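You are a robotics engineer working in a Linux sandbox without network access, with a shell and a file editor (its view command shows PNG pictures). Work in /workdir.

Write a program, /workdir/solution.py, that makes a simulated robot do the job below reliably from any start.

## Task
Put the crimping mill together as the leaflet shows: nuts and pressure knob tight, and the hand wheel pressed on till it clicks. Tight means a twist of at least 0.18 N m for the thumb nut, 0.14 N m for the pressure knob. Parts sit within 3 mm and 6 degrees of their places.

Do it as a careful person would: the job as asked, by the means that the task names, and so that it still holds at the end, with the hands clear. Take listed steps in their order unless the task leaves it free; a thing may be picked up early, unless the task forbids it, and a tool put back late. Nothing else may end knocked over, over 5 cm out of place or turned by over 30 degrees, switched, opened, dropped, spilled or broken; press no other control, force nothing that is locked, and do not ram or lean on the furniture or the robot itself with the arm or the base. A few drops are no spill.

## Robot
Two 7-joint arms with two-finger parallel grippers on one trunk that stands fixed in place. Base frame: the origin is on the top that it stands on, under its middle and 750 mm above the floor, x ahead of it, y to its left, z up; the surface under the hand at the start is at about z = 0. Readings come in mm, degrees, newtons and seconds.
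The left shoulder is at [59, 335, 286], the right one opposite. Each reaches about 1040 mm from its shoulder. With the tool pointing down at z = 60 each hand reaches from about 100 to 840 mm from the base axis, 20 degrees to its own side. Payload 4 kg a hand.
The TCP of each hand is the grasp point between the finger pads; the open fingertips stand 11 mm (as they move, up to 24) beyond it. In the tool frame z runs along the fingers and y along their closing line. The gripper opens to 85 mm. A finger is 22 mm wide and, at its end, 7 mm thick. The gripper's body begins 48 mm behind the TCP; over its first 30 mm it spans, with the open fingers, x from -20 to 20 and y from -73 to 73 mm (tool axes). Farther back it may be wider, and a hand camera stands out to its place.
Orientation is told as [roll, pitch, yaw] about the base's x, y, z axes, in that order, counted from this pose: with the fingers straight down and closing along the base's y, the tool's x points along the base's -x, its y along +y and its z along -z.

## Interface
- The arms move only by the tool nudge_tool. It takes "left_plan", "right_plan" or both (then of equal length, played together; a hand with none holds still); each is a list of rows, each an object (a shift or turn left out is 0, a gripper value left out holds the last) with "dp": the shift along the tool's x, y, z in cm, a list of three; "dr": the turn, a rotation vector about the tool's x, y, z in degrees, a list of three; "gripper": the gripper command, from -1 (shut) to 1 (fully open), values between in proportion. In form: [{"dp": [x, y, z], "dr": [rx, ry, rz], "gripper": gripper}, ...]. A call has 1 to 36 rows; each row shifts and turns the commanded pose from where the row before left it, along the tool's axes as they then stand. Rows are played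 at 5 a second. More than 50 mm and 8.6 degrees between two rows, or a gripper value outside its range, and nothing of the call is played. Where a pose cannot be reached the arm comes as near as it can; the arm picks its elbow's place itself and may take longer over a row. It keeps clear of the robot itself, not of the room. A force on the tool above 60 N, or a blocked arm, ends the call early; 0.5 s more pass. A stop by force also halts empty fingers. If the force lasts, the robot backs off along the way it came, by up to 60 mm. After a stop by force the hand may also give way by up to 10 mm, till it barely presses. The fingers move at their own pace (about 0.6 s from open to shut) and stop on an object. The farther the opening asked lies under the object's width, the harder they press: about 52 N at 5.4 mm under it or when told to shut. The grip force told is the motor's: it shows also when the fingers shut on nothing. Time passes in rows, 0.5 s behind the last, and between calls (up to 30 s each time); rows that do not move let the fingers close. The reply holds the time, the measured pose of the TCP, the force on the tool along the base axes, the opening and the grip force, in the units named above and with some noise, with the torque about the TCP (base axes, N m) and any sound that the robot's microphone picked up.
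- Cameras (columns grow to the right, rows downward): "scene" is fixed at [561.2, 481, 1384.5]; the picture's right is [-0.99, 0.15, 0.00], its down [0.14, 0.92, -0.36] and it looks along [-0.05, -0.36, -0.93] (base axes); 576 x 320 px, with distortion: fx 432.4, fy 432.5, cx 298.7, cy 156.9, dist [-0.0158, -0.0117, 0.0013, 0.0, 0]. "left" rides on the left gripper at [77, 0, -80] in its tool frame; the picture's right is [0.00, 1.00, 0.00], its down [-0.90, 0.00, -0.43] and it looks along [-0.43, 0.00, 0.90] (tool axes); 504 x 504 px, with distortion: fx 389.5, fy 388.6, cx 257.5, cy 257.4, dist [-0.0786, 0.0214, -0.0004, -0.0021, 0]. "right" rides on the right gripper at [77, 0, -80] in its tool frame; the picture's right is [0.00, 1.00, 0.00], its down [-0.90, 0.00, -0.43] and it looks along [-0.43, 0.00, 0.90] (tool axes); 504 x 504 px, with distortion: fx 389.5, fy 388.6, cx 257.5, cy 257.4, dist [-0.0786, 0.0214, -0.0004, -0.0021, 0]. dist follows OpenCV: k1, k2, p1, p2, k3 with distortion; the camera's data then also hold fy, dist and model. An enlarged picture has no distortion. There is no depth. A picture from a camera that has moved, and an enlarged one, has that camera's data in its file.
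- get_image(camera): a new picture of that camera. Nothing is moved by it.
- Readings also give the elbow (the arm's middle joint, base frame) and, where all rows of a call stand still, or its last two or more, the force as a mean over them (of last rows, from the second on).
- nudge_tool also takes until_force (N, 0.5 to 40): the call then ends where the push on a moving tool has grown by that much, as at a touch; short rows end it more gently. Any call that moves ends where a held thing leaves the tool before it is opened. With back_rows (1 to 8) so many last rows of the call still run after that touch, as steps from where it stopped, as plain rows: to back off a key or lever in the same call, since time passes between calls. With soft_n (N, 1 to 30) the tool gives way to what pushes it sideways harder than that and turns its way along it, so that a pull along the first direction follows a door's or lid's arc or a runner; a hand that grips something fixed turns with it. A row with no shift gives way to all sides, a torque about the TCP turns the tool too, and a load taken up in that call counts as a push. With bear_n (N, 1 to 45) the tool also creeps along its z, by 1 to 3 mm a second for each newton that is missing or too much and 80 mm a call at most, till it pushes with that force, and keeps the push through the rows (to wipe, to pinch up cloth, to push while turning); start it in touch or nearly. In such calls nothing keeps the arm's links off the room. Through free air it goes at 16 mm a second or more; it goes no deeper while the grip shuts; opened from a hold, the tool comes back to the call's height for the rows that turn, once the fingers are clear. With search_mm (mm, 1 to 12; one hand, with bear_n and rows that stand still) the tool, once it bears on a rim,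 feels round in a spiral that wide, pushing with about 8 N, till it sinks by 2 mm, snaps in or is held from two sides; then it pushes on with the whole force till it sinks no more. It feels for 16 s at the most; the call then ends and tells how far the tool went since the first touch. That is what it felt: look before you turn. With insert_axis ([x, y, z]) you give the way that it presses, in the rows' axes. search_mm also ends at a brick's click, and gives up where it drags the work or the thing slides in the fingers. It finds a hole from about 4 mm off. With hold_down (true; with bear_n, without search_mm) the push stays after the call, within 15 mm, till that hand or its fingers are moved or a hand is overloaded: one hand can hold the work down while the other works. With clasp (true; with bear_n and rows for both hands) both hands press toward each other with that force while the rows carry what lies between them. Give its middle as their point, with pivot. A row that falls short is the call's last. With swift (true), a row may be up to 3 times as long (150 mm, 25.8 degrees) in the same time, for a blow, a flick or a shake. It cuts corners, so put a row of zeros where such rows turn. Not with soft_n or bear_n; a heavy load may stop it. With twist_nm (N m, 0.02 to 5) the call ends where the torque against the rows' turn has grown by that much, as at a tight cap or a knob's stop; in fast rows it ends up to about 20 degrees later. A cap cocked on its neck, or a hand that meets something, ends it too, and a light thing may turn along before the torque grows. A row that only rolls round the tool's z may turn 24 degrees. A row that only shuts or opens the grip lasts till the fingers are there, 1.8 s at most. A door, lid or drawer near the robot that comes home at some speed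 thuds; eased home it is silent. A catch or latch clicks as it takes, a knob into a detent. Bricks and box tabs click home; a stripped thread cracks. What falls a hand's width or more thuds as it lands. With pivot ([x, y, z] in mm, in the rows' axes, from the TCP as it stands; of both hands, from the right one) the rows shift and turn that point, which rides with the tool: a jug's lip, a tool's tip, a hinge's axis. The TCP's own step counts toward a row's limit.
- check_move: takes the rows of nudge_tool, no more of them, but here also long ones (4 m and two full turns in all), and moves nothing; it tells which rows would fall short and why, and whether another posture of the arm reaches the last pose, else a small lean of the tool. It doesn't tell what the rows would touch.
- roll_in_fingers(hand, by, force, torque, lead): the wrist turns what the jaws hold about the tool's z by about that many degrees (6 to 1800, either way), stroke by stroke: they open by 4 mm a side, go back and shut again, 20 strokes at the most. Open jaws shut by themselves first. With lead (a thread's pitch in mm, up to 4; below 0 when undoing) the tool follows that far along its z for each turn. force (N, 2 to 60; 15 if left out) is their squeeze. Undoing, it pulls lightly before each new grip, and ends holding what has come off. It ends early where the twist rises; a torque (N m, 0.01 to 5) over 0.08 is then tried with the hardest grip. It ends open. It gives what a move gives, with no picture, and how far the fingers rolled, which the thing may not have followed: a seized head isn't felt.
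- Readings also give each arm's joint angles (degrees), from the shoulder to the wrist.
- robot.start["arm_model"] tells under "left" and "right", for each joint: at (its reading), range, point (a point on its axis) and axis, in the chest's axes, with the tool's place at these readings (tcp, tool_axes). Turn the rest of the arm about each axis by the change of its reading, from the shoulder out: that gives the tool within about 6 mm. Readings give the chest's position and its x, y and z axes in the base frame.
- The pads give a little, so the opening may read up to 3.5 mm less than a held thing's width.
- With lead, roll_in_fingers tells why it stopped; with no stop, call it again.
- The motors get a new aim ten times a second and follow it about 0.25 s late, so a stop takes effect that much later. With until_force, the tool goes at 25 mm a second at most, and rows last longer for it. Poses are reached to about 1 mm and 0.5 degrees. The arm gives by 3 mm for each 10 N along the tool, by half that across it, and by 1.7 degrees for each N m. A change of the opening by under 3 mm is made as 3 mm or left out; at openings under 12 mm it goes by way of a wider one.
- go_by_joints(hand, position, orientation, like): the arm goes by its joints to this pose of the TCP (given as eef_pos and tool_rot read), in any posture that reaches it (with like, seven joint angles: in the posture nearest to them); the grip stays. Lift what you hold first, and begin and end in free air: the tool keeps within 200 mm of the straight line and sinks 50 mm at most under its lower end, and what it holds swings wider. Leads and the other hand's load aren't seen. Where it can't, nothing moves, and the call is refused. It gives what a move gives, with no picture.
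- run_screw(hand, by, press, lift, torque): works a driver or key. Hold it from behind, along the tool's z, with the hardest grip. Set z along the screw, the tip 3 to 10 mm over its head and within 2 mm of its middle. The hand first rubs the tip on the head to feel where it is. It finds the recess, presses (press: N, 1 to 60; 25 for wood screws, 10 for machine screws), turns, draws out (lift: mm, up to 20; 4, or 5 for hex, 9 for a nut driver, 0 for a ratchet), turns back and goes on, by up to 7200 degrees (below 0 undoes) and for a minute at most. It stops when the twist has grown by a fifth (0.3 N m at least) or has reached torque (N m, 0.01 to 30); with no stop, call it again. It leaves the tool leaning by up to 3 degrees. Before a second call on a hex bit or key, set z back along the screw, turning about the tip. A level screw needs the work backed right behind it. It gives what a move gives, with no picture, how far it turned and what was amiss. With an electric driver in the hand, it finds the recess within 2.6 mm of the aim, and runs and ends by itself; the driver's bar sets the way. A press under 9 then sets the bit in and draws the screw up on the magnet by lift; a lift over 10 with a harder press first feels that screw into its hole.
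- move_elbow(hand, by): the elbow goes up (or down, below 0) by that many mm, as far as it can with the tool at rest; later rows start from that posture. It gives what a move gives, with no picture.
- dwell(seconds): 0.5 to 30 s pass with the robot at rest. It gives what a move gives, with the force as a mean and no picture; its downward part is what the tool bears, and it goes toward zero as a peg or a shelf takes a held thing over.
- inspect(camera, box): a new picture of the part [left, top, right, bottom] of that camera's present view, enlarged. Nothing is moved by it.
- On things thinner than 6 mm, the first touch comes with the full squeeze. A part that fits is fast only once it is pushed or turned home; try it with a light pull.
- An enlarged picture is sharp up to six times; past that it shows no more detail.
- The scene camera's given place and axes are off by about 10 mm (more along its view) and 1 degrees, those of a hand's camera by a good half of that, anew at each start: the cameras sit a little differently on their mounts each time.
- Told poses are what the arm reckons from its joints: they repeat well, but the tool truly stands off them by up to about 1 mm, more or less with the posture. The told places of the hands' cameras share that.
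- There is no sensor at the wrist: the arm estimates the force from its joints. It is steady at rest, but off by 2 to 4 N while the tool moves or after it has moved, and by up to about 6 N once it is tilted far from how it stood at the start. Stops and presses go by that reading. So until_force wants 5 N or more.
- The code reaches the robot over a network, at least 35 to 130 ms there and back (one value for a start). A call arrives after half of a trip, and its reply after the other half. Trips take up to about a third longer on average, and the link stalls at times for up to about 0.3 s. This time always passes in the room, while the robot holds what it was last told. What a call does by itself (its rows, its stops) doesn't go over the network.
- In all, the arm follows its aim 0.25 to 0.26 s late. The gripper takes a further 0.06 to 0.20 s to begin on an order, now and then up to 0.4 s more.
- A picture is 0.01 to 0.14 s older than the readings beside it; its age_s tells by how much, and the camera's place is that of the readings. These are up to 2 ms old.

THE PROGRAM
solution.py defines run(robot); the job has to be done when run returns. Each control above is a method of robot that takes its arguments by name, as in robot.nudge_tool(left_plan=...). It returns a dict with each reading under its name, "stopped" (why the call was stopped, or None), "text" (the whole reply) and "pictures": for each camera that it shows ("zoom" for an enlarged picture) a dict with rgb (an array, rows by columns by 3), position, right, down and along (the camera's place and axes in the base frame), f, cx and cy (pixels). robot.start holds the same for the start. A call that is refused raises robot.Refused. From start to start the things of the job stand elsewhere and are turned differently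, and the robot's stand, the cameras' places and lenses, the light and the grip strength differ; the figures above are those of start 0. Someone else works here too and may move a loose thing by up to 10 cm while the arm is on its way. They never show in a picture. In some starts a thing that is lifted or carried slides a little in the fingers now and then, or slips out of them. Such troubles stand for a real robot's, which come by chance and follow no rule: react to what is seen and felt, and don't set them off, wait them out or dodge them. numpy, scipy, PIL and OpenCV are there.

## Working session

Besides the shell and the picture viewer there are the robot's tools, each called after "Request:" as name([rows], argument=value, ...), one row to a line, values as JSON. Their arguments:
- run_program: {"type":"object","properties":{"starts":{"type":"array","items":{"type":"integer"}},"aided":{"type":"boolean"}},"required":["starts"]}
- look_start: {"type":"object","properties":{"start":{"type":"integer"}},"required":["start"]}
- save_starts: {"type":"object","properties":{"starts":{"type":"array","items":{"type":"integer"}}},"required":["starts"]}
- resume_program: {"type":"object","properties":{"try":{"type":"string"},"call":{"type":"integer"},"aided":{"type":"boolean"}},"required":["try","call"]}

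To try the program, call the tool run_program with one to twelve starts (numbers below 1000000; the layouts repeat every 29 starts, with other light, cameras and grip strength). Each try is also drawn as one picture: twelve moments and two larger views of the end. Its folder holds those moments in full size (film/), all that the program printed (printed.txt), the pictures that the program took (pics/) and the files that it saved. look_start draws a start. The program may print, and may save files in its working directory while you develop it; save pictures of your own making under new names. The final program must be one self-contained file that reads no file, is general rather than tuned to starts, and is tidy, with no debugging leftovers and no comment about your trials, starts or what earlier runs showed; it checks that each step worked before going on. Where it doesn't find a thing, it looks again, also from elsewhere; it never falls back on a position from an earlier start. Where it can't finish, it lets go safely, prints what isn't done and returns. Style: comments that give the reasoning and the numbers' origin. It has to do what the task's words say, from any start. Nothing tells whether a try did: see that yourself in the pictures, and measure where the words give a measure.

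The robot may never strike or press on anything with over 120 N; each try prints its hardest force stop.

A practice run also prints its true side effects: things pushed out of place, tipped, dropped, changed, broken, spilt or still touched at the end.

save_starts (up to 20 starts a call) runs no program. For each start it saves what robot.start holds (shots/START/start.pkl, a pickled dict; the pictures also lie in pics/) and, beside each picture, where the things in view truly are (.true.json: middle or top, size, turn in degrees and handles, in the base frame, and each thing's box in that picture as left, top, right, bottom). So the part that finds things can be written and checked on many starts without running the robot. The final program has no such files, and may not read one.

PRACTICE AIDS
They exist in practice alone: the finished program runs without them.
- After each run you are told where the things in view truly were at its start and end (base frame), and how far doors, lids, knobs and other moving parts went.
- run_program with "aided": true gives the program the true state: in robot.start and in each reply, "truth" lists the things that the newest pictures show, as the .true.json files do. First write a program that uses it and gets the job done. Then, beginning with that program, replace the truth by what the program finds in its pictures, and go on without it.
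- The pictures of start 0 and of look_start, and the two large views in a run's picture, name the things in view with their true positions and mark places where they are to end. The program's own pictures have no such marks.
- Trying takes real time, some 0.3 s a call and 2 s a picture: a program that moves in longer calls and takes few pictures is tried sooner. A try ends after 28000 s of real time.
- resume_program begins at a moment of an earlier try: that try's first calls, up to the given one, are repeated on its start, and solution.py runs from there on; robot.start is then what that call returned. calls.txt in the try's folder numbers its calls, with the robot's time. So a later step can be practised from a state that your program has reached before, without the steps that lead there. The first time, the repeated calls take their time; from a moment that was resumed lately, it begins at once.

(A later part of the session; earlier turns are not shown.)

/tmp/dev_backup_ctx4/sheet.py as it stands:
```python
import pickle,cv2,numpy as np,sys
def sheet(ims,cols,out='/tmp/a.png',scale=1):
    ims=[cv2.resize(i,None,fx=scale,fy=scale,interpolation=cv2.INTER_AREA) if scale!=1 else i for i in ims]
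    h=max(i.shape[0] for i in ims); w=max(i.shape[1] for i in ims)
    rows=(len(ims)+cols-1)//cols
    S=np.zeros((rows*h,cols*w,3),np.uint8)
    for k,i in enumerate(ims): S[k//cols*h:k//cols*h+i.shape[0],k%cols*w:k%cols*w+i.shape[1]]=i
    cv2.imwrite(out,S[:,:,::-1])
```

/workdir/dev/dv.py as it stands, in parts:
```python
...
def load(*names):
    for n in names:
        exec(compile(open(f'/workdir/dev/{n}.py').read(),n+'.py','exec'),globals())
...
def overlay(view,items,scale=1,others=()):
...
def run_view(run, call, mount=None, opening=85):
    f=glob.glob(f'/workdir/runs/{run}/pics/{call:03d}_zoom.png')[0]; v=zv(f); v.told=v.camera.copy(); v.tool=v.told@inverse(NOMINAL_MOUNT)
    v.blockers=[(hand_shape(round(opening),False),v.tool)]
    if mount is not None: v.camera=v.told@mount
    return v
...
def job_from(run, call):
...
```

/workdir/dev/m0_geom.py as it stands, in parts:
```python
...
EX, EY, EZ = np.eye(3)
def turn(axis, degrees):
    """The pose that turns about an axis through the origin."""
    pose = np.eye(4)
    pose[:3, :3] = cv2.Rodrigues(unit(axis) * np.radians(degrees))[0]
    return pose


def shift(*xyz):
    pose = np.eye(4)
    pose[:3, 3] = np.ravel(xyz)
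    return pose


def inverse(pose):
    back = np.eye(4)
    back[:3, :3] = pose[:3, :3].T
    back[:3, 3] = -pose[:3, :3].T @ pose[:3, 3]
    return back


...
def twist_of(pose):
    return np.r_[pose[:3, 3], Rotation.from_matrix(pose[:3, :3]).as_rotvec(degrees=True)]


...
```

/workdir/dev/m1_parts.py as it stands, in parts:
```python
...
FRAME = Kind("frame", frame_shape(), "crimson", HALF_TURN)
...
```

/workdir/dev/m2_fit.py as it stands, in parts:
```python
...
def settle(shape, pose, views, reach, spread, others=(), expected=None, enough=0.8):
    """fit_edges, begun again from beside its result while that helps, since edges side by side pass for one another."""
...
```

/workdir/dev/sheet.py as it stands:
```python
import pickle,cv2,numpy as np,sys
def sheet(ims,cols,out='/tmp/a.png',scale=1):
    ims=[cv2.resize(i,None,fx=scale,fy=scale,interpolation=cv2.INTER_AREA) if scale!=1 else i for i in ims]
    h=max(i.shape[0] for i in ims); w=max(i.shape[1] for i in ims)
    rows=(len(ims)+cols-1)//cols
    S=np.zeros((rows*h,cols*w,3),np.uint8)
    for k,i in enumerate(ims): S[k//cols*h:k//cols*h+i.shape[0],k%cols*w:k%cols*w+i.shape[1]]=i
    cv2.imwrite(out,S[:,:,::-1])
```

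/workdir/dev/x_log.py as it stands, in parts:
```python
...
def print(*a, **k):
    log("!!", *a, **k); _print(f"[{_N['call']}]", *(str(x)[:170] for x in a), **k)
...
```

```bash
cd /workdir/runs/027_start19; grep -v '^      #' log.txt | grep -vE '^   (frame True)' | grep -vE "read .* merit 0\.[0-4]" | cut -c1-170 | head -84; cd /workdir; python3 - <<'E'
import json,glob
for s in range(29):
    j=json.load(open(glob.glob(f'shots/{s}/pics/*scene.true.json')[0]))
    L=j if isinstance(j,list) else j.get('things',j)
    print(s,[ (t.get('middle') or t.get('top'),t.get('turn')) for t in L if 'frame' in t['name']],end='; ')
E
```

```text
   recognise frame 0.85 [456.07 -59.5  -14.54]
   mount right [ -3.59  -8.81 -14.03  -0.21   0.37   0.56] frame [460.99 -62.47  -0.58   0.     0.    93.07]
   leaflet [ 305.68 -175.39    0.      0.      0.    133.  ]
   leaflet [ 365.67 -209.9     0.      0.      0.    135.  ]
   leaflet [ 421.39 -265.97    0.      0.      0.    135.  ]
   leaflet [ 415.92 -259.66    0.      0.      0.    135.  ]
   leaflet [ 398.51 -252.85    0.      0.      0.    138.  ]
   leaflet fit [ 388.26 -261.43    0.36   -0.11    0.    138.  ] 0.36074536097518417
   mount right [ -3.48  -8.49 -14.1   -0.19   0.35   0.62] frame [461.12 -62.64  -0.47   0.     0.    93.  ]
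   mount left [-1.02  2.23  0.34 -0.42  0.28  0.12] frame [461.11 -62.59   0.03   0.     0.    92.96]
   recognise tray 0.81 [244.32 159.15   0.11]
   recognise tray 0.93 [248.05 162.99   0.06]
   read yoke merit 0.84 at [212.9  54.4  17.6] tilt 0
   read delivery table merit 0.89 at [359.9 215.3  25.1] tilt 0
   read feed table merit 0.76 at [315.2 164.2  25.7] tilt 0
   read pressure bar merit 0.58 at [263.7 109.4  17.3] tilt 1
   read hand wheel merit 0.78 at [119.8 142.1  31.2] tilt 0
   read pressure knob merit 0.74 at [88.3 88.1 19.1] tilt 2
   read pressure knob merit 0.74 at [88.3 88.1 19.1] tilt 2
   read pressure knob merit 0.73 at [88.3 88.  17.9] tilt 0
   read thumb nut merit 0.82 at [165.1 320.4   8.4] tilt 9
   read thumb nut merit 0.77 at [199.6 207.2  12.2] tilt 0
   read thumb nut merit 0.80 at [165.1 320.3   7.8] tilt 9
   recognise tray 1.00 [ 685.89 -270.8    -0.74]
   recognise tray 1.00 [ 685.4  -270.64   -0.37]
   read upper roller merit 0.53 at [ 597.8 -342.8   20.4] tilt 2
   front -87.04069206374938
== feed table at call 122 t 203.5 real 328 cpu 111
   read feed table merit 0.70 at [315.5 163.5  25.3] tilt 0 moved [-0.64  0.33 -0.43  0.01 -0.15  0.35]
   plan feed table  right cost 0.3 drop 0.0 tilt 0 lean 0 hold 1.00
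   load True firm 0.85 n 386 slid 0.85 moved [0.28 0.16 0.19 0.59 0.19 0.06]
   load True firm 0.88 n 386 slid 0.87 moved [ 0.   -0.07  0.01 -0.16 -0.12 -0.02]
   inserted [-0.46  0.1   0.27  0.08  0.04 -0.07]
   seat feed table off [-0.55  0.13  0.    0.07  0.17 -0.  ] [(0.84, 414, 5.7), (0.49, 414, 6.6), (0.35, 410, 9.7), (0.25, 422, 15.9)]
== delivery table at call 142 t 235.3 real 362 cpu 113
   read delivery table merit 0.94 at [360.3 214.7  24.9] tilt 0 moved [-0.68  0.26 -0.21  0.13 -0.15  0.09]
   plan delivery table  right cost 0.2 drop 0.0 tilt 0 lean 0 hold 1.00
   load True firm 0.97 n 222 slid 0.97 moved [-0.08 -0.22 -0.03 -0.16  0.07  0.08]
   load True firm 0.99 n 222 slid 0.99 moved [ 0.03 -0.01  0.02 -0.07 -0.08 -0.  ]
   inserted [ 0.37 -0.6  -0.16 -0.12  0.09 -0.23]
   seat delivery table off [ 0.15 -0.26 -0.48 -0.14 -0.02 -0.15] [(1.0, 246, 5.1), (0.62, 252, 5.6), (0.44, 238, 11.5), (0.33, 260, 14.9)]
== paper guide at call 162 t 256.9 real 387 cpu 114
   read paper guide merit 0.88 at [ 817.5 -245.1   15.2] tilt 1
   read paper guide merit 0.85 at [ 757.9 -189.5   14.6] tilt 0
   sought paper guide
   read paper guide merit 0.82 at [ 758.4 -189.9   15.1] tilt 1 moved [-0.53  0.14  0.55 -0.24 -0.21  0.1 ]
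   plan paper guide  right cost 0.9 drop 3.0 tilt 9 lean 10 hold 1.00
   load True firm 0.70 n 240 slid 0.70 moved [ 0.56  0.    0.3   0.02 -2.53 -0.03]
   load True firm 0.63 n 244 slid 0.76 moved [-3.88 -0.2   1.33  0.08 15.67  0.07]
   load True firm 0.45 n 244 slid 0.77 moved [  2.5    0.12   1.5   -0.04 -15.44  -0.03]
   load True firm 0.60 n 240 slid 0.71 moved [-4.74  0.2   1.66 -0.01 13.26 -0.08]
   load True firm 0.47 n 254 slid 0.68 moved [  2.    -0.01   2.04  -0.01 -11.78  -0.  ]
   load True firm 0.65 n 254 slid 0.66 moved [-0.16 -0.2   0.07  0.08  0.41  0.05]
   inserted [-0.11 -0.26  0.99 -0.09  0.   -0.06]
   seat paper guide off [-0.31 -0.21  7.67  0.57 -3.64  0.15] [(0.23, 282, 51.0), (0.23, 282, 51.3), (0.22, 326, 58.5), (0.16, 548, 51.1), (0.15, 548, 53.2), (0.16, 594, 
!! Trying again: the paper guide isn't seen at its seat.
== paper guide at call 238 t 337.6 real 494 cpu 132
   read paper guide merit 0.68 at [ 818.2 -245.8   14.7] tilt 3 moved [-0.19 -0.98 -0.49 -2.72 -0.34 -1.03]
   plan paper guide  right cost 1.8 drop 3.0 tilt 18 lean 15 hold 1.00
   load True firm 0.88 n 134 slid 0.89 moved [-0.46  0.07  0.   -0.04  0.72 -0.07]
   load True firm 0.95 n 134 slid 0.95 moved [-0.02 -0.02 -0.   -0.13  0.09  0.07]
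   inserted [-0.13  0.61  3.44 -0.24  0.    0.24]
   seat paper guide off [ 0.41 -0.44 -0.45 -0.07  0.47  0.16] [(0.88, 230, 49.7), (0.88, 228, 49.9), (0.8, 256, 50.1)]
== paper guide at call 261 t 366.4 real 532 cpu 134
!! Trying again: no paper guide is seen anywhere.
== paper guide at call 414 t 554.0 real 778 cpu 200
!! Trying again: no paper guide is seen anywhere.
== paper guide at call 567 t 743.0 real 1027 cpu 269
!! Trying again: no paper guide is seen anywhere.
== paper guide at call 720 t 929.5 real 1275 cpu 334
!! Trying again: no paper guide is seen anywhere.
== paper guide at call 873 t 1112.5 real 1517 cpu 399
!! Trying again: no paper guide is seen anywhere.
== paper guide at call 1030 t 1301.4 real 1777 cpu 466
!! Trying again: no paper guide is seen anywhere.
== paper guide at call 1186 t 1507.8 real 2065 cpu 547
!! Stopped: no paper guide is seen anywhere
!! missing ['paper guide', 'low bearing', 'low bearing', 'lower roller', 'middle bearing', 'middle bearing', 'upper roller', 'top bearing', 'top bearing', 'pressure bar',
0 [(None, None)]; 1 [(None, None)]; 2 [(None, None)]; 3 [(None, None)]; 4 [(None, None)]; 5 [(None, None)]; 6 [(None, None)]; 7 [(None, None)]; 8 [(None, None)]; 9 [(None, None)]; 10 [(None, None)]; 11 [(None, None)]; 12 [(None, None)]; 13 [(None, None)]; 14 [(None, None)]; 15 [(None, None)]; 16 [(None, None)]; 17 [(None, None)]; 18 [(None, None)]; 19 [(None, None)]; 20 [(None, None)]; 21 [(None, None)]; 22 [(None, None)]; 23 [(None, None)]; 24 [(None, None)]; 25 [(None, None)]; 26 [(None, None)]; 27 [(None, None)]; 28 [(None, None)]; 
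```

```bash
cd /workdir; ls shots/4/pics; head -c 700 shots/4/pics/*scene.true.json; echo; ls runs/027_start19/s01[6-9]* runs/027_start19/s02[0-3]*; cd dev; python3 - <<'E'
import cv2,glob,numpy as np
fs=sorted(glob.glob('../runs/027_start19/s0*_load.jpg'))[4:10]
print(fs)
ims=[cv2.imread(f) for f in fs]; ims=[i[:,:i.shape[1]//2] for i in ims]
cv2.imwrite('/tmp/a.png',np.vstack([np.hstack(ims[:3]),np.hstack(ims[3:])]))
E
```

```text
000_left.json
000_left.png
000_left.true.json
000_right.json
000_right.png
000_right.true.json
000_scene.json
000_scene.png
000_scene.true.json
{"time_s": 0.0, "things": [{"name": "mill frame", "centre": [434.0, -94.0, 55.0], "size": [150.0, 160.0, 110.0], "yaw": 136.0, "tilt": 0, "foot_top_z": [0.0, 110.0], "box": [266, 94, 323, 152]}, {"name": "low bearing", "centre": [619.0, -193.0, 11.0], "size": [19.0, 28.0, 12.0], "yaw": 109.0, "tilt": 0, "foot_top_z": [5.0, 17.0], "box": [221, 124, 232, 135]}, {"name": "low bearing", "centre": [734.0, -161.0, 11.0], "size": [19.0, 28.0, 12.0], "yaw": -173.0, "tilt": 0, "foot_top_z": [5.0, 17.0], "box": [194, 153, 205, 164]}, {"name": "middle bearing", "centre": [818.0, -159.0, 14.0], "size": [19.0, 28.0, 27.0], "yaw": -44.0, "tilt": 0, "foot_top_z": [0.0, 27.0], "box": [171, 169, 182, 180]}, 
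runs/027_start19/s0162_seatdeliverytable.jpg
runs/027_start19/s0200_exampaperguide.jpg
runs/027_start19/s0208_load.jpg
runs/027_start19/s0211_load.jpg
runs/027_start19/s0214_load.jpg
runs/027_start19/s0217_load.jpg
runs/027_start19/s0220_load.jpg
runs/027_start19/s0223_load.jpg
runs/027_start19/s0234_seatpaperguide.jpg
['../runs/027_start19/s0208_load.jpg', '../runs/027_start19/s0211_load.jpg', '../runs/027_start19/s0214_load.jpg', '../runs/027_start19/s0217_load.jpg', '../runs/027_start19/s0220_load.jpg', '../runs/027_start19/s0223_load.jpg']
```

View /tmp/a.png

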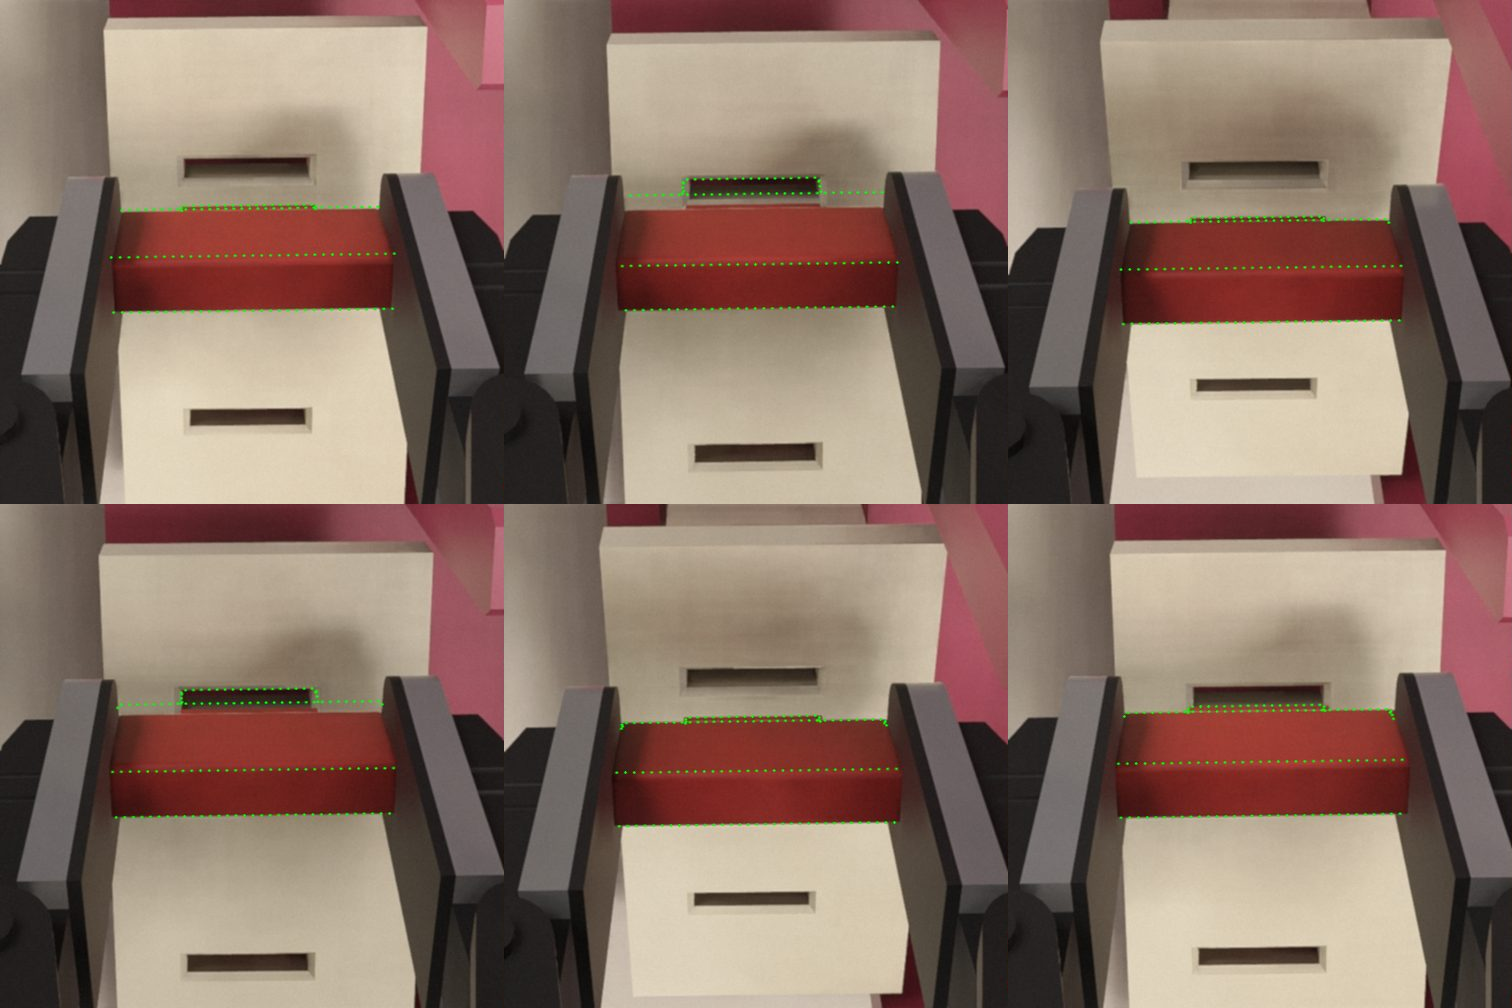

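```bash
cd /workdir; python3 - <<'E'
import json,glob
for s in range(29):
    j=json.load(open(glob.glob(f'shots/{s}/pics/*scene.true.json')[0]))
    print(s,[ (t['centre'],t['foot_top_z'][0]) for t in j['things'] if 'frame' in t['name']],end='; ')
print()
for s in (2,3,4,19):
    j=json.load(open(glob.glob(f'shots/{s}/pics/*scene.true.json')[0]))
    print(s,[(t['name'][:9],t['centre']) for t in j['things']])
E
```

```text
0 [([434.0, -98.0, 55.0], 0.0)]; 1 [([445.0, -24.0, 55.0], 0.0)]; 2 [([477.0, -14.0, 55.0], 0.0)]; 3 [([544.0, -120.0, 55.0], 0.0)]; 4 [([434.0, -94.0, 55.0], 0.0)]; 5 [([556.0, 2.0, 55.0], 0.0)]; 6 [([582.0, -204.0, 55.0], 0.0)]; 7 [([432.0, 0.0, 55.0], 0.0)]; 8 [([512.0, 21.0, 55.0], 0.0)]; 9 [([487.0, -171.0, 55.0], 0.0)]; 10 [([499.0, 21.0, 55.0], 0.0)]; 11 [([465.0, -53.0, 55.0], 0.0)]; 12 [([478.0, -23.0, 55.0], 0.0)]; 13 [([530.0, -2.0, 55.0], 0.0)]; 14 [([515.0, -215.0, 55.0], 0.0)]; 15 [([494.0, 24.0, 55.0], 0.0)]; 16 [([468.0, -10.0, 55.0], 0.0)]; 17 [([382.0, -23.0, 55.0], 0.0)]; 18 [([526.0, -159.0, 55.0], 0.0)]; 19 [([462.0, -63.0, 55.0], 0.0)]; 20 [([533.0, -31.0, 55.0], 0.0)]; 21 [([460.0, -86.0, 55.0], 0.0)]; 22 [([502.0, -85.0, 55.0], 0.0)]; 23 [([582.0, -20.0, 55.0], 0.0)]; 24 [([436.0, 57.0, 55.0], 0.0)]; 25 [([493.0, -50.0, 55.0], 0.0)]; 26 [([437.0, -33.0, 55.0], 0.0)]; 27 [([409.0, -66.0, 55.0], 0.0)]; 28 [([490.0, -129.0, 55.0], 0.0)]; 
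2 [('mill fram', [477.0, -14.0, 55.0]), ('low beari', [676.0, -118.0, 11.0]), ('low beari', [746.0, -203.0, 11.0]), ('middle be', [728.0, -164.0, 19.0]), ('middle be', [672.0, -185.0, 19.0]), ('top beari', [766.0, -239.0, 14.0]), ('top beari', [710.0, -259.0, 14.0]), ('lower rol', [611.0, -266.0, 25.0]), ('upper rol', [568.0, -318.0, 25.0]), ('pressure ', [258.0, 122.0, 18.0]), ('top yoke', [207.0, 67.0, 18.0]), ('feed tabl', [313.0, 174.0, 25.0]), ('delivery ', [359.0, 224.0, 25.0]), ('paper gui', [722.0, -300.0, 15.0]), ('paper gui', [794.0, -342.0, 4.0]), ('thumb nut', [288.0, 327.0, 13.0])]
3 [('mill fram', [544.0, -120.0, 55.0]), ('low beari', [591.0, -352.0, 11.0]), ('low beari', [677.0, -401.0, 11.0]), ('middle be', [374.0, -333.0, 14.0]), ('middle be', [640.0, -351.0, 19.0]), ('top beari', [648.0, -520.0, 14.0]), ('top beari', [568.0, -435.0, 14.0]), ('lower rol', [496.0, -372.0, 25.0]), ('upper rol', [428.0, -369.0, 25.0]), ('pressure ', [490.0, 147.0, 18.0]), ('top yoke', [415.0, 149.0, 18.0]), ('feed tabl', [565.0, 141.0, 25.0]), ('delivery ', [633.0, 140.0, 25.0]), ('paper gui', [697.0, -446.0, 10.0]), ('paper gui', [471.0, -267.0, 15.0]), ('thumb nut', [625.0, 302.0, 13.0])]
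4 [('mill fram', [434.0, -94.0, 55.0]), ('low beari', [619.0, -193.0, 11.0]), ('low beari', [734.0, -161.0, 11.0]), ('middle be', [818.0, -159.0, 14.0]), ('middle be', [663.0, -131.0, 19.0]), ('top beari', [774.0, -249.0, 14.0]), ('top beari', [857.0, -275.0, 9.0]), ('lower rol', [615.0, -276.0, 25.0]), ('upper rol', [576.0, -332.0, 25.0]), ('pressure ', [258.0, 109.0, 18.0]), ('top yoke', [201.0, 60.0, 18.0]), ('feed tabl', [318.0, 155.0, 25.0]), ('delivery ', [369.0, 200.0, 25.0]), ('paper gui', [760.0, -122.0, 10.0]), ('paper gui', [668.0, -206.0, 15.0]), ('thumb nut', [282.0, 339.0, 13.0])]
19 [('mill fram', [462.0, -63.0, 55.0]), ('low beari', [708.0, -107.0, 11.0]), ('low beari', [717.0, -242.0, 11.0]), ('middle be', [536.0, -189.0, 9.0]), ('middle be', [753.0, -272.0, 19.0]), ('top beari', [467.0, -284.0, 9.0]), ('top beari', [667.0, -131.0, 14.0]), ('lower rol', [638.0, -286.0, 25.0]), ('upper rol', [599.0, -341.0, 25.0]), ('pressure ', [263.0, 110.0, 18.0]), ('top yoke', [214.0, 54.0, 18.0]), ('feed tabl', [316.0, 163.0, 25.0]), ('delivery ', [361.0, 215.0, 25.0]), ('paper gui', [759.0, -190.0, 15.0]), ('paper gui', [819.0, -246.0, 15.0]), ('thumb nut', [201.0, 206.0, 13.0])]
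```

```bash
cd /workdir/dev; export OMP_NUM_THREADS=1; sed -n 1,50p ../runs/027_start4/log.txt | cut -c1-130; cat > t.py <<'E'
from dv import *
run='027_start4'; job=job_from(run,92)
h=job.hands[1]
views=[run_view(run,n,h.mount) for n in (49,51,54,56,59,61)]
P=shift(438.6,-97.2,-1.74)@turn(EZ,136.2)
ims=[]
for v in views:
    f=settle(FRAME.shape,P,[v],5,(10,10,10,2,2,3))
    print(f.support,f.count,twist_of(inverse(P)@f.pose),v.camera[:3,2],v.camera[:3,0], v.focal, v.centre)
    ims.append(overlay(v,[(FRAME.shape,P)]))
cv2.imwrite('/tmp/a.png',np.vstack([np.hstack(ims[:3]),np.hstack(ims[3:])])[:,:,::-1])
E
python3 t.py
```

```text
      #1 t=7.9 real=7.1 nudge_ l n=36  p=[420.0, 553.0, 360.5] r=[0.3, -0.1, -164.1] F=[-1.6, -0.6, 0.7] M=[0.09, -0.29, -0.02] w=
      #2 t=9.3 real=1.5 nudge_ l n=4  p=[419.8, 595.0, 365.9] r=[0.1, 0.2, -144.0] F=[-2.2, -0.3, 1.7] M=[0.18, -0.33, -0.15] w=85
      #3 t=10.2 real=0.7 move_e l n=0 {'by': 300} p=[419.8, 594.7, 366.1] r=[0.1, 0.2, -144.1] F=[-2.2, -0.4, 1.7] M=[0.19, -0.33,
      #4 t=18.1 real=5.7 nudge_ r n=36  p=[418.6, -567.0, 362.6] r=[-0.2, 0.0, 159.2] F=[-0.2, 1.3, -1.4] M=[0.01, 0.05, -0.07] w=
      #5 t=19.3 real=1.1 nudge_ r n=3  p=[419.7, -595.3, 366.3] r=[0.1, 0.0, 144.0] F=[1.6, 0.8, -1.3] M=[-0.09, 0.13, 0.0] w=85.2
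      #6 t=26.7 real=5.6 go_by_ r n=0 {'position': [420.1, -595.0, 365.8], 'orientation': [0, 0, np.float64(143.999999999856)], 'l
      #7 t=27.6 real=0.8 move_e r n=0 {'by': 300} p=[419.6, -594.9, 366.5] r=[0.1, 0.0, 144.0] F=[2.8, 2.1, 1.1] M=[-0.06, 0.47, -
      #9 t=33.0 real=3.7 nudge_ r n=20  p=[401.2, -36.0, 310.8] r=[2.7, 30.1, 140.6] F=[0.7, -1.7, -1.1] M=[0.07, -0.04, -0.03] w=
   recognise frame 0.81 [435.1  -93.78   2.37]
   frame True sup 0.80 n 845 moved [-0.04 -0.04 -0.01  0.03 -0.04  0.01]
      #11 t=38.6 real=3.8 nudge_ r n=18  p=[345.3, -106.5, 341.1] r=[18.3, 24.3, -96.2] F=[0.3, 0.5, -2.2] M=[0.07, 0.08, 0.03] w=
      #13 t=41.0 real=1.7 nudge_ r n=8  p=[368.2, 50.3, 309.4] r=[8.8, -12.4, -81.0] F=[0.0, -1.7, -0.7] M=[0.23, -0.03, 0.32] w=8
      #15 t=44.8 real=2.7 nudge_ r n=15  p=[525.2, -205.4, 318.0] r=[-28.6, 9.8, -162.4] F=[1.2, 0.8, -0.4] M=[0.17, 0.11, 0.17] w
      #17 t=49.4 real=3.3 nudge_ r n=19  p=[418.5, -187.8, 339.3] r=[0.2, 0.0, 80.0] F=[0.1, 0.4, -0.4] M=[-0.14, 0.03, -0.17] w=8
   mount right [ 1.72 -0.75  6.44  0.13 -0.06 -0.71] frame [437.53 -95.76  -3.63   0.     0.   135.76]
      #19 t=57.7 real=5.4 nudge_ r n=15  p=[235.8, -109.6, 519.4] r=[-10.7, 10.8, 179.0] F=[0.7, -0.7, -3.4] M=[0.25, -0.01, 0.09]
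      #24 t=59.7 real=1.2 nudge_ r n=4  p=[236.4, -19.2, 519.7] r=[-10.9, 10.5, 178.8] F=[1.0, -1.3, -1.7] M=[0.28, -0.1, 0.18] w=
   leaflet [ 270.28 -124.11    0.      0.      0.    126.  ]
      #29 t=63.2 real=2.2 nudge_ r n=7  p=[236.7, -155.7, 534.0] r=[-1.4, 15.0, -140.0] F=[2.0, 0.3, -1.5] M=[0.11, 0.26, 0.16] w=
      #34 t=65.2 real=1.1 nudge_ r n=4  p=[173.0, -91.7, 533.9] r=[-1.2, 14.9, -140.1] F=[0.3, -0.5, -1.9] M=[0.07, -0.12, -0.06] 
   leaflet [ 289.53 -135.97    0.      0.      0.    130.  ]
   leaflet fit [ 289.72 -136.61    0.34   -0.03    0.03  129.85] 0.15282205825991363
      #39 t=71.4 real=4.3 nudge_ r n=14  p=[429.7, -144.0, 222.7] r=[5.6, 29.7, -78.6] F=[1.6, 2.6, -1.5] M=[-0.07, 0.13, 0.29] w=
      #41 t=74.1 real=1.9 nudge_ r n=9  p=[415.4, -13.5, 209.7] r=[-7.5, -12.9, -59.0] F=[1.7, -0.6, -0.2] M=[0.12, 0.2, 0.12] w=8
      #43 t=77.7 real=2.5 nudge_ r n=14  p=[531.8, -127.6, 199.4] r=[-29.5, -2.6, -139.4] F=[1.9, 4.4, -0.2] M=[-0.2, 0.41, 0.3] w
      #45 t=82.4 real=3.2 nudge_ r n=19  p=[331.4, -57.3, 191.1] r=[26.8, -14.4, -63.7] F=[1.9, -0.6, -0.8] M=[-0.06, 0.13, -0.06]
      #47 t=86.2 real=2.8 nudge_ r n=15  p=[415.3, -17.2, 211.0] r=[27.6, 12.3, -157.0] F=[-0.3, -1.7, -0.4] M=[0.13, -0.28, 0.03]
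      #49 t=90.3 real=3.0 nudge_ r n=16  p=[444.8, -138.1, 225.1] r=[0.0, 0.1, 100.1] F=[-0.7, 2.5, -1.8] M=[-0.34, -0.15, 0.07] w
   mount right [ 0.99 -0.8   5.51  0.06  0.15 -1.07] frame [438.6  -97.2   -1.74   0.     0.   136.21]
      #51 t=101.8 real=7.4 nudge_ r n=17  p=[419.9, -594.3, 366.1] r=[0.3, -0.1, 143.9] F=[-1.6, 2.4, -2.6] M=[-0.25, -0.22, -0.04
      #52 t=105.8 real=3.0 go_by_ r n=0 {'position': [420.1, -595.0, 365.8], 'orientation': [0, 0, np.float64(143.999999999856)], 
      #53 t=106.8 real=0.7 move_e r n=0 {'by': 300} p=[420.1, -595.0, 365.2] r=[-0.1, -0.1, 143.9] F=[0.4, -0.8, -1.4] M=[-0.02, 0
      #54 t=114.2 real=4.9 nudge_ l n=33  p=[399.1, -112.6, 226.2] r=[0.1, 0.2, 20.0] F=[-1.0, -0.8, 3.6] M=[0.11, -0.16, -0.01] w
      #56 t=117.6 real=2.1 nudge_ l n=13  p=[509.0, -75.5, 216.9] r=[25.1, 16.7, 103.9] F=[-0.6, 1.9, 0.5] M=[-0.19, -0.23, 0.1] w
      #58 t=120.4 real=1.7 nudge_ l n=10  p=[358.8, -140.4, 208.5] r=[-29.9, 5.0, 98.7] F=[-1.7, -1.6, 3.2] M=[0.28, 0.0, 0.13] w=
      #60 t=124.8 real=2.7 nudge_ l n=18  p=[479.5, 2.9, 196.8] r=[28.8, -9.9, -162.6] F=[0.1, 0.6, 2.8] M=[0.24, 0.0, 0.01] w=85.
      #62 t=127.5 real=1.6 nudge_ l n=9  p=[390.4, -97.0, 225.9] r=[0.0, 30.0, 179.9] F=[-2.1, 0.2, 3.4] M=[-0.09, -0.02, -0.04] w
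      #64 t=132.1 real=3.4 nudge_ l n=19  p=[489.9, 4.9, 191.3] r=[-25.5, -16.7, -75.9] F=[-1.9, 0.6, 0.3] M=[-0.15, -0.31, 0.01] 
   mount left [ 3.73 -1.25 -0.14 -0.17  0.41  0.26] frame [435.2  -94.79  -0.25   0.     0.   136.19]
      #66 t=143.7 real=6.8 nudge_ l n=14  p=[205.3, 82.5, 360.4] r=[-2.8, 29.9, -140.8] F=[-1.2, -2.2, 3.7] M=[0.08, 0.07, 0.03] w
   recognise tray 0.94 [256.94 158.04   1.45]
      #68 t=145.1 real=1.0 nudge_ l n=2  p=[218.7, 105.7, 362.7] r=[-2.9, 29.8, -140.7] F=[-0.7, -1.5, 2.5] M=[-0.07, 0.04, -0.01]
      #73 t=147.9 real=1.6 nudge_ l n=7  p=[229.4, 248.4, 304.3] r=[13.1, 7.4, -119.0] F=[-1.8, -1.5, 2.9] M=[0.4, -0.03, 0.02] w=
   recognise tray 0.88 [251.56 162.41  -0.49]
   read yoke merit 0.94 at [202.4  59.5  18. ] tilt 0
   read yoke merit 0.41 at [177.6  88.   18. ] tilt 0
   read yoke merit 0.41 at [175.9  90.   18.1] tilt 0
   read delivery table merit 0.84 at [369.4 199.   25.3] tilt 1
   read delivery table merit 0.56 at [367.  201.6  25.2] tilt 1
   read delivery table merit 0.83 at [369.4 199.   25.3] tilt 1
0.8464312476434562 847 [-0.51  0.7  -1.31 -0.09  0.4  -0.25] [ 0.08  0.09 -0.99] [0.98 0.17 0.09] 491.1 [254.8 248.2]
0.8772699432043372 1155 [ 0.48  0.12 -0.44 -0.19  0.22  0.07] [ 0.22 -0.59 -0.78] [ 0.86  0.5  -0.13] 491.2 [255.4 248.2]
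0.8028565524386138 1135 [ 0.66  0.68 -2.24 -0.14  0.33 -0.03] [-0.64  0.03 -0.77] [ 0.56 -0.66 -0.5 ] 491.2 [256.1 248.2]
0.8863323208215366 1087 [ 0.26 -0.66  1.89 -0.22  0.35 -0.04] [ 0.64 -0.37 -0.67] [0.75 0.51 0.43] 491.1 [254.1 249.5]
0.8144020765471048 1186 [ 0.   -0.47  1.36 -0.12  0.29  0.1 ] [-0.06 -0.48 -0.87] [ 0.27 -0.85  0.45] 489.6 [253.3 247.5]
0.8327807411944482 1082 [-0.57 -0.15  0.44 -0.18  0.38  0.09] [-0.08  0.42 -0.9 ] [-0.98 -0.19 -0.01] 489.6 [253.3 247.5]
```

```bash
cd /workdir/dev; export OMP_NUM_THREADS=1; cat ../runs/027_start4/pics/049_zoom.json | head -c 600; echo; python3 - <<'E'
import pickle,numpy as np,glob
np.set_printoptions(precision=0,suppress=True,linewidth=170)
for s in range(29):
    S=pickle.load(open(f'../shots/{s}/start.pkl','rb'))
    print(s,np.array(S['left_joint angles']),np.array(S['right_joint angles']),np.array(S['left_eef_pos']),np.array(S['right_eef_pos']),S['chest position'])
print(S['arm_model']['right']['range'])
for f in sorted(glob.glob('../runs/027_start4/state_*.pkl'),key=lambda f:int(f.split('_')[-1][:-4]))[:20]:
    r=pickle.load(open(f,'rb'))['readings']; print(f[-8:],np.array(r['right_joint angles']),np.array(r['right_elbow']),np.array(r['right_eef_pos']))
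E
grep -n -B6 -A2 "fingers met something" ../runs/027_start4/log.txt | cut -c1-220
```

```text
{"position": [417.2, -119.2, 329.5], "right": [0.985, 0.1496, 0.0857], "down": [0.156, -0.9849, -0.0746], "along": [0.0733, 0.0868, -0.9935], "f": 491.1, "cx": 254.8, "cy": 248.2, "age_s": 0.027}
0 [-14.  18. -47.  94.  13.  74. 144.] [-36.  28. -71.  81.  26.  89. 147.] [421. 184. 294.] [ 469. -274.  351.] [-0.2, 0.1, 285.9]
1 [ 10.  23. -27.  90.  11.  69. 141.] [-32.  21. -73.  88.  20.  85. 139.] [445. 115. 254.] [ 411. -207.  349.] [0.2, 0.1, 285.9]
2 [  3.  19. -32.  91.  10.  73. 144.] [-29.  31. -66.  85.  29.  82. 142.] [436. 147. 283.] [ 485. -245.  297.] [-0.0, -0.1, 285.8]
3 [ -0.  23. -38.  93.  15.  69. 139.] [-43.  40. -86.  94.  40.  84. 134.] [438. 140. 252.] [ 459. -292.  275.] [-0.1, 0.1, 285.8]
4 [  2.  14. -27.  91.   6.  77. 151.] [133. -30.  82.  94.  30.  90. 128.] [424. 178. 314.] [ 401. -226.  348.] [0.1, 0.0, 285.8]
5 [ -6.  17. -35.  99.  10.  68. 148.] [ -6.  19. -44.  83.  13.  83. 142.] [420. 189. 264.] [ 434. -154.  341.] [-0.1, -0.1, 285.8]
6 [ 19.  27. -24.  83.  11.  72. 136.] [121. -29.  74.  98.  28.  91. 132.] [455.  63. 257.] [ 378. -261.  353.] [0.1, 0.0, 285.8]
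7 [-21.  20. -55.  98.  17.  72. 142.] [ -2.  22. -42.  88.  15.  76. 138.] [416. 198. 277.] [ 439. -134.  290.] [0.3, 0.1, 286.0]
8 [-31.  22. -57.  81.  19.  86. 154.] [-18.  31. -52.  88.  25.  74. 143.] [469. 275. 350.] [ 498. -218.  255.] [0.1, -0.1, 285.7]
9 [ 25.  26. -15.  80.   7.  74. 139.] [-48.  48. -90.  92.  48.  89. 136.] [456.  54. 268.] [ 480. -342.  263.] [-0.1, 0.0, 285.9]
10 [-15.  21. -53.  93.  18.  74. 139.] [ -7.  20. -44.  90.  14.  76. 141.] [426. 172. 286.] [ 431. -159.  298.] [-0.0, 0.1, 285.7]
11 [-10.  18. -45.  92.  13.  75. 143.] [-20.  25. -49.  82.  19.  81. 150.] [426. 173. 299.] [ 490. -236.  312.] [-0.1, 0.1, 285.8]
12 [ -3.  19. -40.  84.  12.  81. 143.] [-31.  31. -67.  84.  28.  84. 143.] [434. 151. 330.] [ 482. -251.  310.] [0.3, -0.1, 285.8]
13 [-19.  25. -43.  92.  18.  70. 152.] [  6.  24. -33.  90.  14.  71. 139.] [482. 251. 252.] [ 444. -119.  262.] [-0.0, 0.0, 285.9]
14 [ 37.  47.  -6.  33.   5. 100. 139.] [   1.   19.   39.   87.  -12.   79. -141.] [540. -59. 315.] [ 444. -521.  311.] [-0.1, -0.1, 285.7]
15 [-12.  15. -42.  96.  11.  73. 148.] [  47.   53.   99.   94.  -52.   94. -128.] [416. 196. 294.] [ 499. -335.  244.] [-0.2, -0.2, 285.8]
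16 [  4.  22. -35.  88.  13.  74. 140.] [126. -30.  78.  97.  30.  90. 130.] [442. 127. 281.] [ 389. -245.  345.] [-0.1, 0.0, 285.8]
17 [  1.  15. -31.  84.   8.  82. 148.] [-29.  16. -62.  90.  14.  83. 146.] [429. 165. 344.] [ 409. -210.  344.] [0.2, 0.1, 285.8]
18 [  8.  25. -32.  89.  14.  70. 138.] [-44.  39. -86.  92.  39.  86. 135.] [447. 108. 255.] [ 458. -293.  291.] [0.0, -0.2, 285.7]
19 [ -2.  18. -37.  88.  11.  78. 145.] [-20.  17. -55.  90.  14.  80. 144.] [431. 158. 312.] [ 418. -192.  328.] [0.1, -0.0, 286.0]
20 [ 26.  13. -16.  89.   4.  79. 138.] [-41.  40. -86.  92.  40.  85. 133.] [367.  83. 327.] [ 466. -282.  280.] [-0.1, 0.1, 285.8]
21 [  4.  20. -34.  85.  11.  78. 142.] [-24.  30. -62.  81.  27.  84. 143.] [440. 130. 306.] [ 493. -230.  314.] [-0.0, -0.0, 285.7]
22 [ -6.  22. -46.  87.  16.  78. 139.] [121. -30.  75.  98.  29.  90. 131.] [437. 144. 303.] [ 379. -260.  347.] [-0.0, 0.1, 285.7]
23 [  5.  18. -32.  79.  10.  85. 144.] [-20.  31. -55.  85.  26.  77. 143.] [439. 135. 351.] [ 497. -220.  273.] [-0.1, 0.2, 285.8]
24 [130. -36.  77. 101.  35.  88. 124.] [-34.  30. -51.  91.  24.  71. 158.] [390. 244. 314.] [ 499. -335.  244.] [-0.1, 0.0, 285.7]
25 [  2.  22. -38.  87.  14.  76. 139.] [-19.  31. -55.  85.  26.  78. 143.] [442. 126. 290.] [ 498. -217.  276.] [-0.1, -0.0, 285.8]
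26 [-12.  21. -47.  98.  16.  68. 141.] [-22.  19. -55.  97.  16.  73. 143.] [423. 179. 253.] [ 415. -199.  286.] [-0.1, 0.0, 285.8]
27 [ -2.  20. -41.  83.  13.  81. 141.] [ -35.   22.   13.   69.   -5.   89. -132.] [439. 138. 326.] [ 406. -655.  359.] [-0.1, -0.1, 285.9]
28 [  2.  16. -31.  86.   9.  80. 147.] [-25.  32. -60.  88.  28.  76. 142.] [431. 159. 326.] [ 490. -235.  264.] [0.0, 0.0, 285.7]
[[-175.0, 175.0], [-126.0, 126.0], [-175.0, 175.0], [2.0, 145.0], [-175.0, 175.0], [-117.0, 117.0], [-175.0, 175.0]]
e_92.pkl [-10.  27. -11.  75.   5.  63. -60.] [ 244. -369.  662.] [ 632. -359.  301.]
_115.pkl [-10.  53. -65. 115.  61.  56.  49.] [ 387. -398.  542.] [ 396. -133.   61.]
_138.pkl [ 20.  44. -21.  95.  22.  45. -96.] [ 336. -234.  589.] [472. -59.  57.]
_191.pkl [-19.  64. -79. 112.  66.  69.  50.] [ 413. -461.  475.] [ 411. -151.   68.]
_238.pkl [ -83.   15. -114.  119.    8.   38.    7.] [  58. -435.  693.] [ 396. -145.  307.]
_272.pkl [-21.  17. -65. 123.  25.  36.  21.] [ 167. -381.  690.] [ 357. -116.  195.]
_323.pkl [-27.  47. -83. 114.  60.  57.  19.] [ 327. -478.  576.] [ 445. -132.  171.]
_387.pkl [ 22.  16. -13. 120.   2.  30. -56.] [ 166. -293.  691.] [393. -92. 171.]
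_516.pkl [-98. -50. -54. 119. -68.  98.  89.] [ 95.  -8. 555.] [ 400. -145.  308.]
_673.pkl [ 11.  38. -30. 104.  24.  45. -97.] [ 315. -287.  618.] [433. -95.  87.]
_723.pkl [  2.  17. -38. 117.  14.  35. -68.] [ 179. -332.  689.] [394. -92. 190.]
_783.pkl [-28.  46. -86. 112.  58.  59.  21.] [ 317. -479.  584.] [ 445. -132.  190.]
_936.pkl [ -7.  59. -71. 104.  62.  67.  51.] [ 415. -384.  505.] [434. -95.  77.]
_990.pkl [-11.  52. -62.  99.  51.  62. -22.] [ 381. -400.  549.] [ 477. -137.   97.]
1025.pkl [  2.  50. -64. 105.  53.  60. -41.] [ 380. -329.  559.] [391. -54.  96.]
1115.pkl [-20.  11. -27. 103. -27.  66. 104.] [ 133. -363.  699.] [ 418. -157.  308.]
1191.pkl [ 47.  34.  25. 104. -22.  47. -55.] [ 228. -158.  631.] [436. -97. 100.]
1211.pkl [ 49.  34.  26. 105. -19.  46. -58.] [ 218. -156.  635.] [436. -96. 106.]
1247.pkl [ 46.  31.  10. 101.  -8.  49. -42.] [ 216. -174.  644.] [407. -40. 126.]
1294.pkl [  56.   37.   50.  105.  -34.   54. -138.] [ 210. -122.  619.] [ 466. -153.  126.]
194-   read paper guide merit 0.72 at [ 761.1 -124.8    5.3] tilt 0 moved [ 1.61 -0.08 -2.49  0.11 -0.44 -0.18]
195-   plan paper guide  right cost 2.7 drop 3.0 tilt 10 lean 10 hold 1.00
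196-      #231 t=377.9 real=1.7 nudge_ r n=1  p=[758.5, -127.7, 73.4] r=[0.1, 9.8, -127.1] F=[0.1, 0.2, -0.4] M=[-0.02, -0.32, -0.05] w=47.2 g=0.1 
197-      #232 t=379.0 real=0.9 nudge_ r n=2  p=[759.4, -127.0, 64.9] r=[0.1, 10.3, -127.1] F=[1.2, 1.6, -1.0] M=[-0.17, 0.02, -0.05] w=47.2 g=0.0 
198-      #233 t=381.8 real=3.0 nudge_ r n=10 {'until_force': 8} p=[759.2, -126.5, 30.7] r=[0.0, 10.2, -127.1] F=[2.3, 0.7, 0.3] M=[-0.06, 0.37, 0.16] w=47.6 g=0.6 ["stopped in row 10 (right hand): the force on the tool 
199-      #234 t=383.0 real=1.3 nudge_ r n=3  p=[759.2, -125.8, 64.7] r=[0.1, 10.3, -127.1] F=[2.3, 1.3, -1.0] M=[-0.12, 0.18, 0.08] w=47.2 g=0.0 
200:!! Trying again: the fingers met something on their way down to the paper guide.
201-      #235 t=383.8 real=0.7 nudge_ l n=1  p=[419.0, 595.9, 365.6] r=[0.2, 0.1, -143.8] F=[-2.4, -1.2, 2.4] M=[0.21, -0.36, -0.12] w=85.2 g=0.1 
202-      #236 t=385.0 real=1.0 nudge_ r n=1  p=[759.0, -126.1, 64.4] r=[0.1, 10.8, -127.1] F=[3.2, 1.8, -0.5] M=[-0.29, 0.53, 0.13] w=85.2 g=0.1 
```

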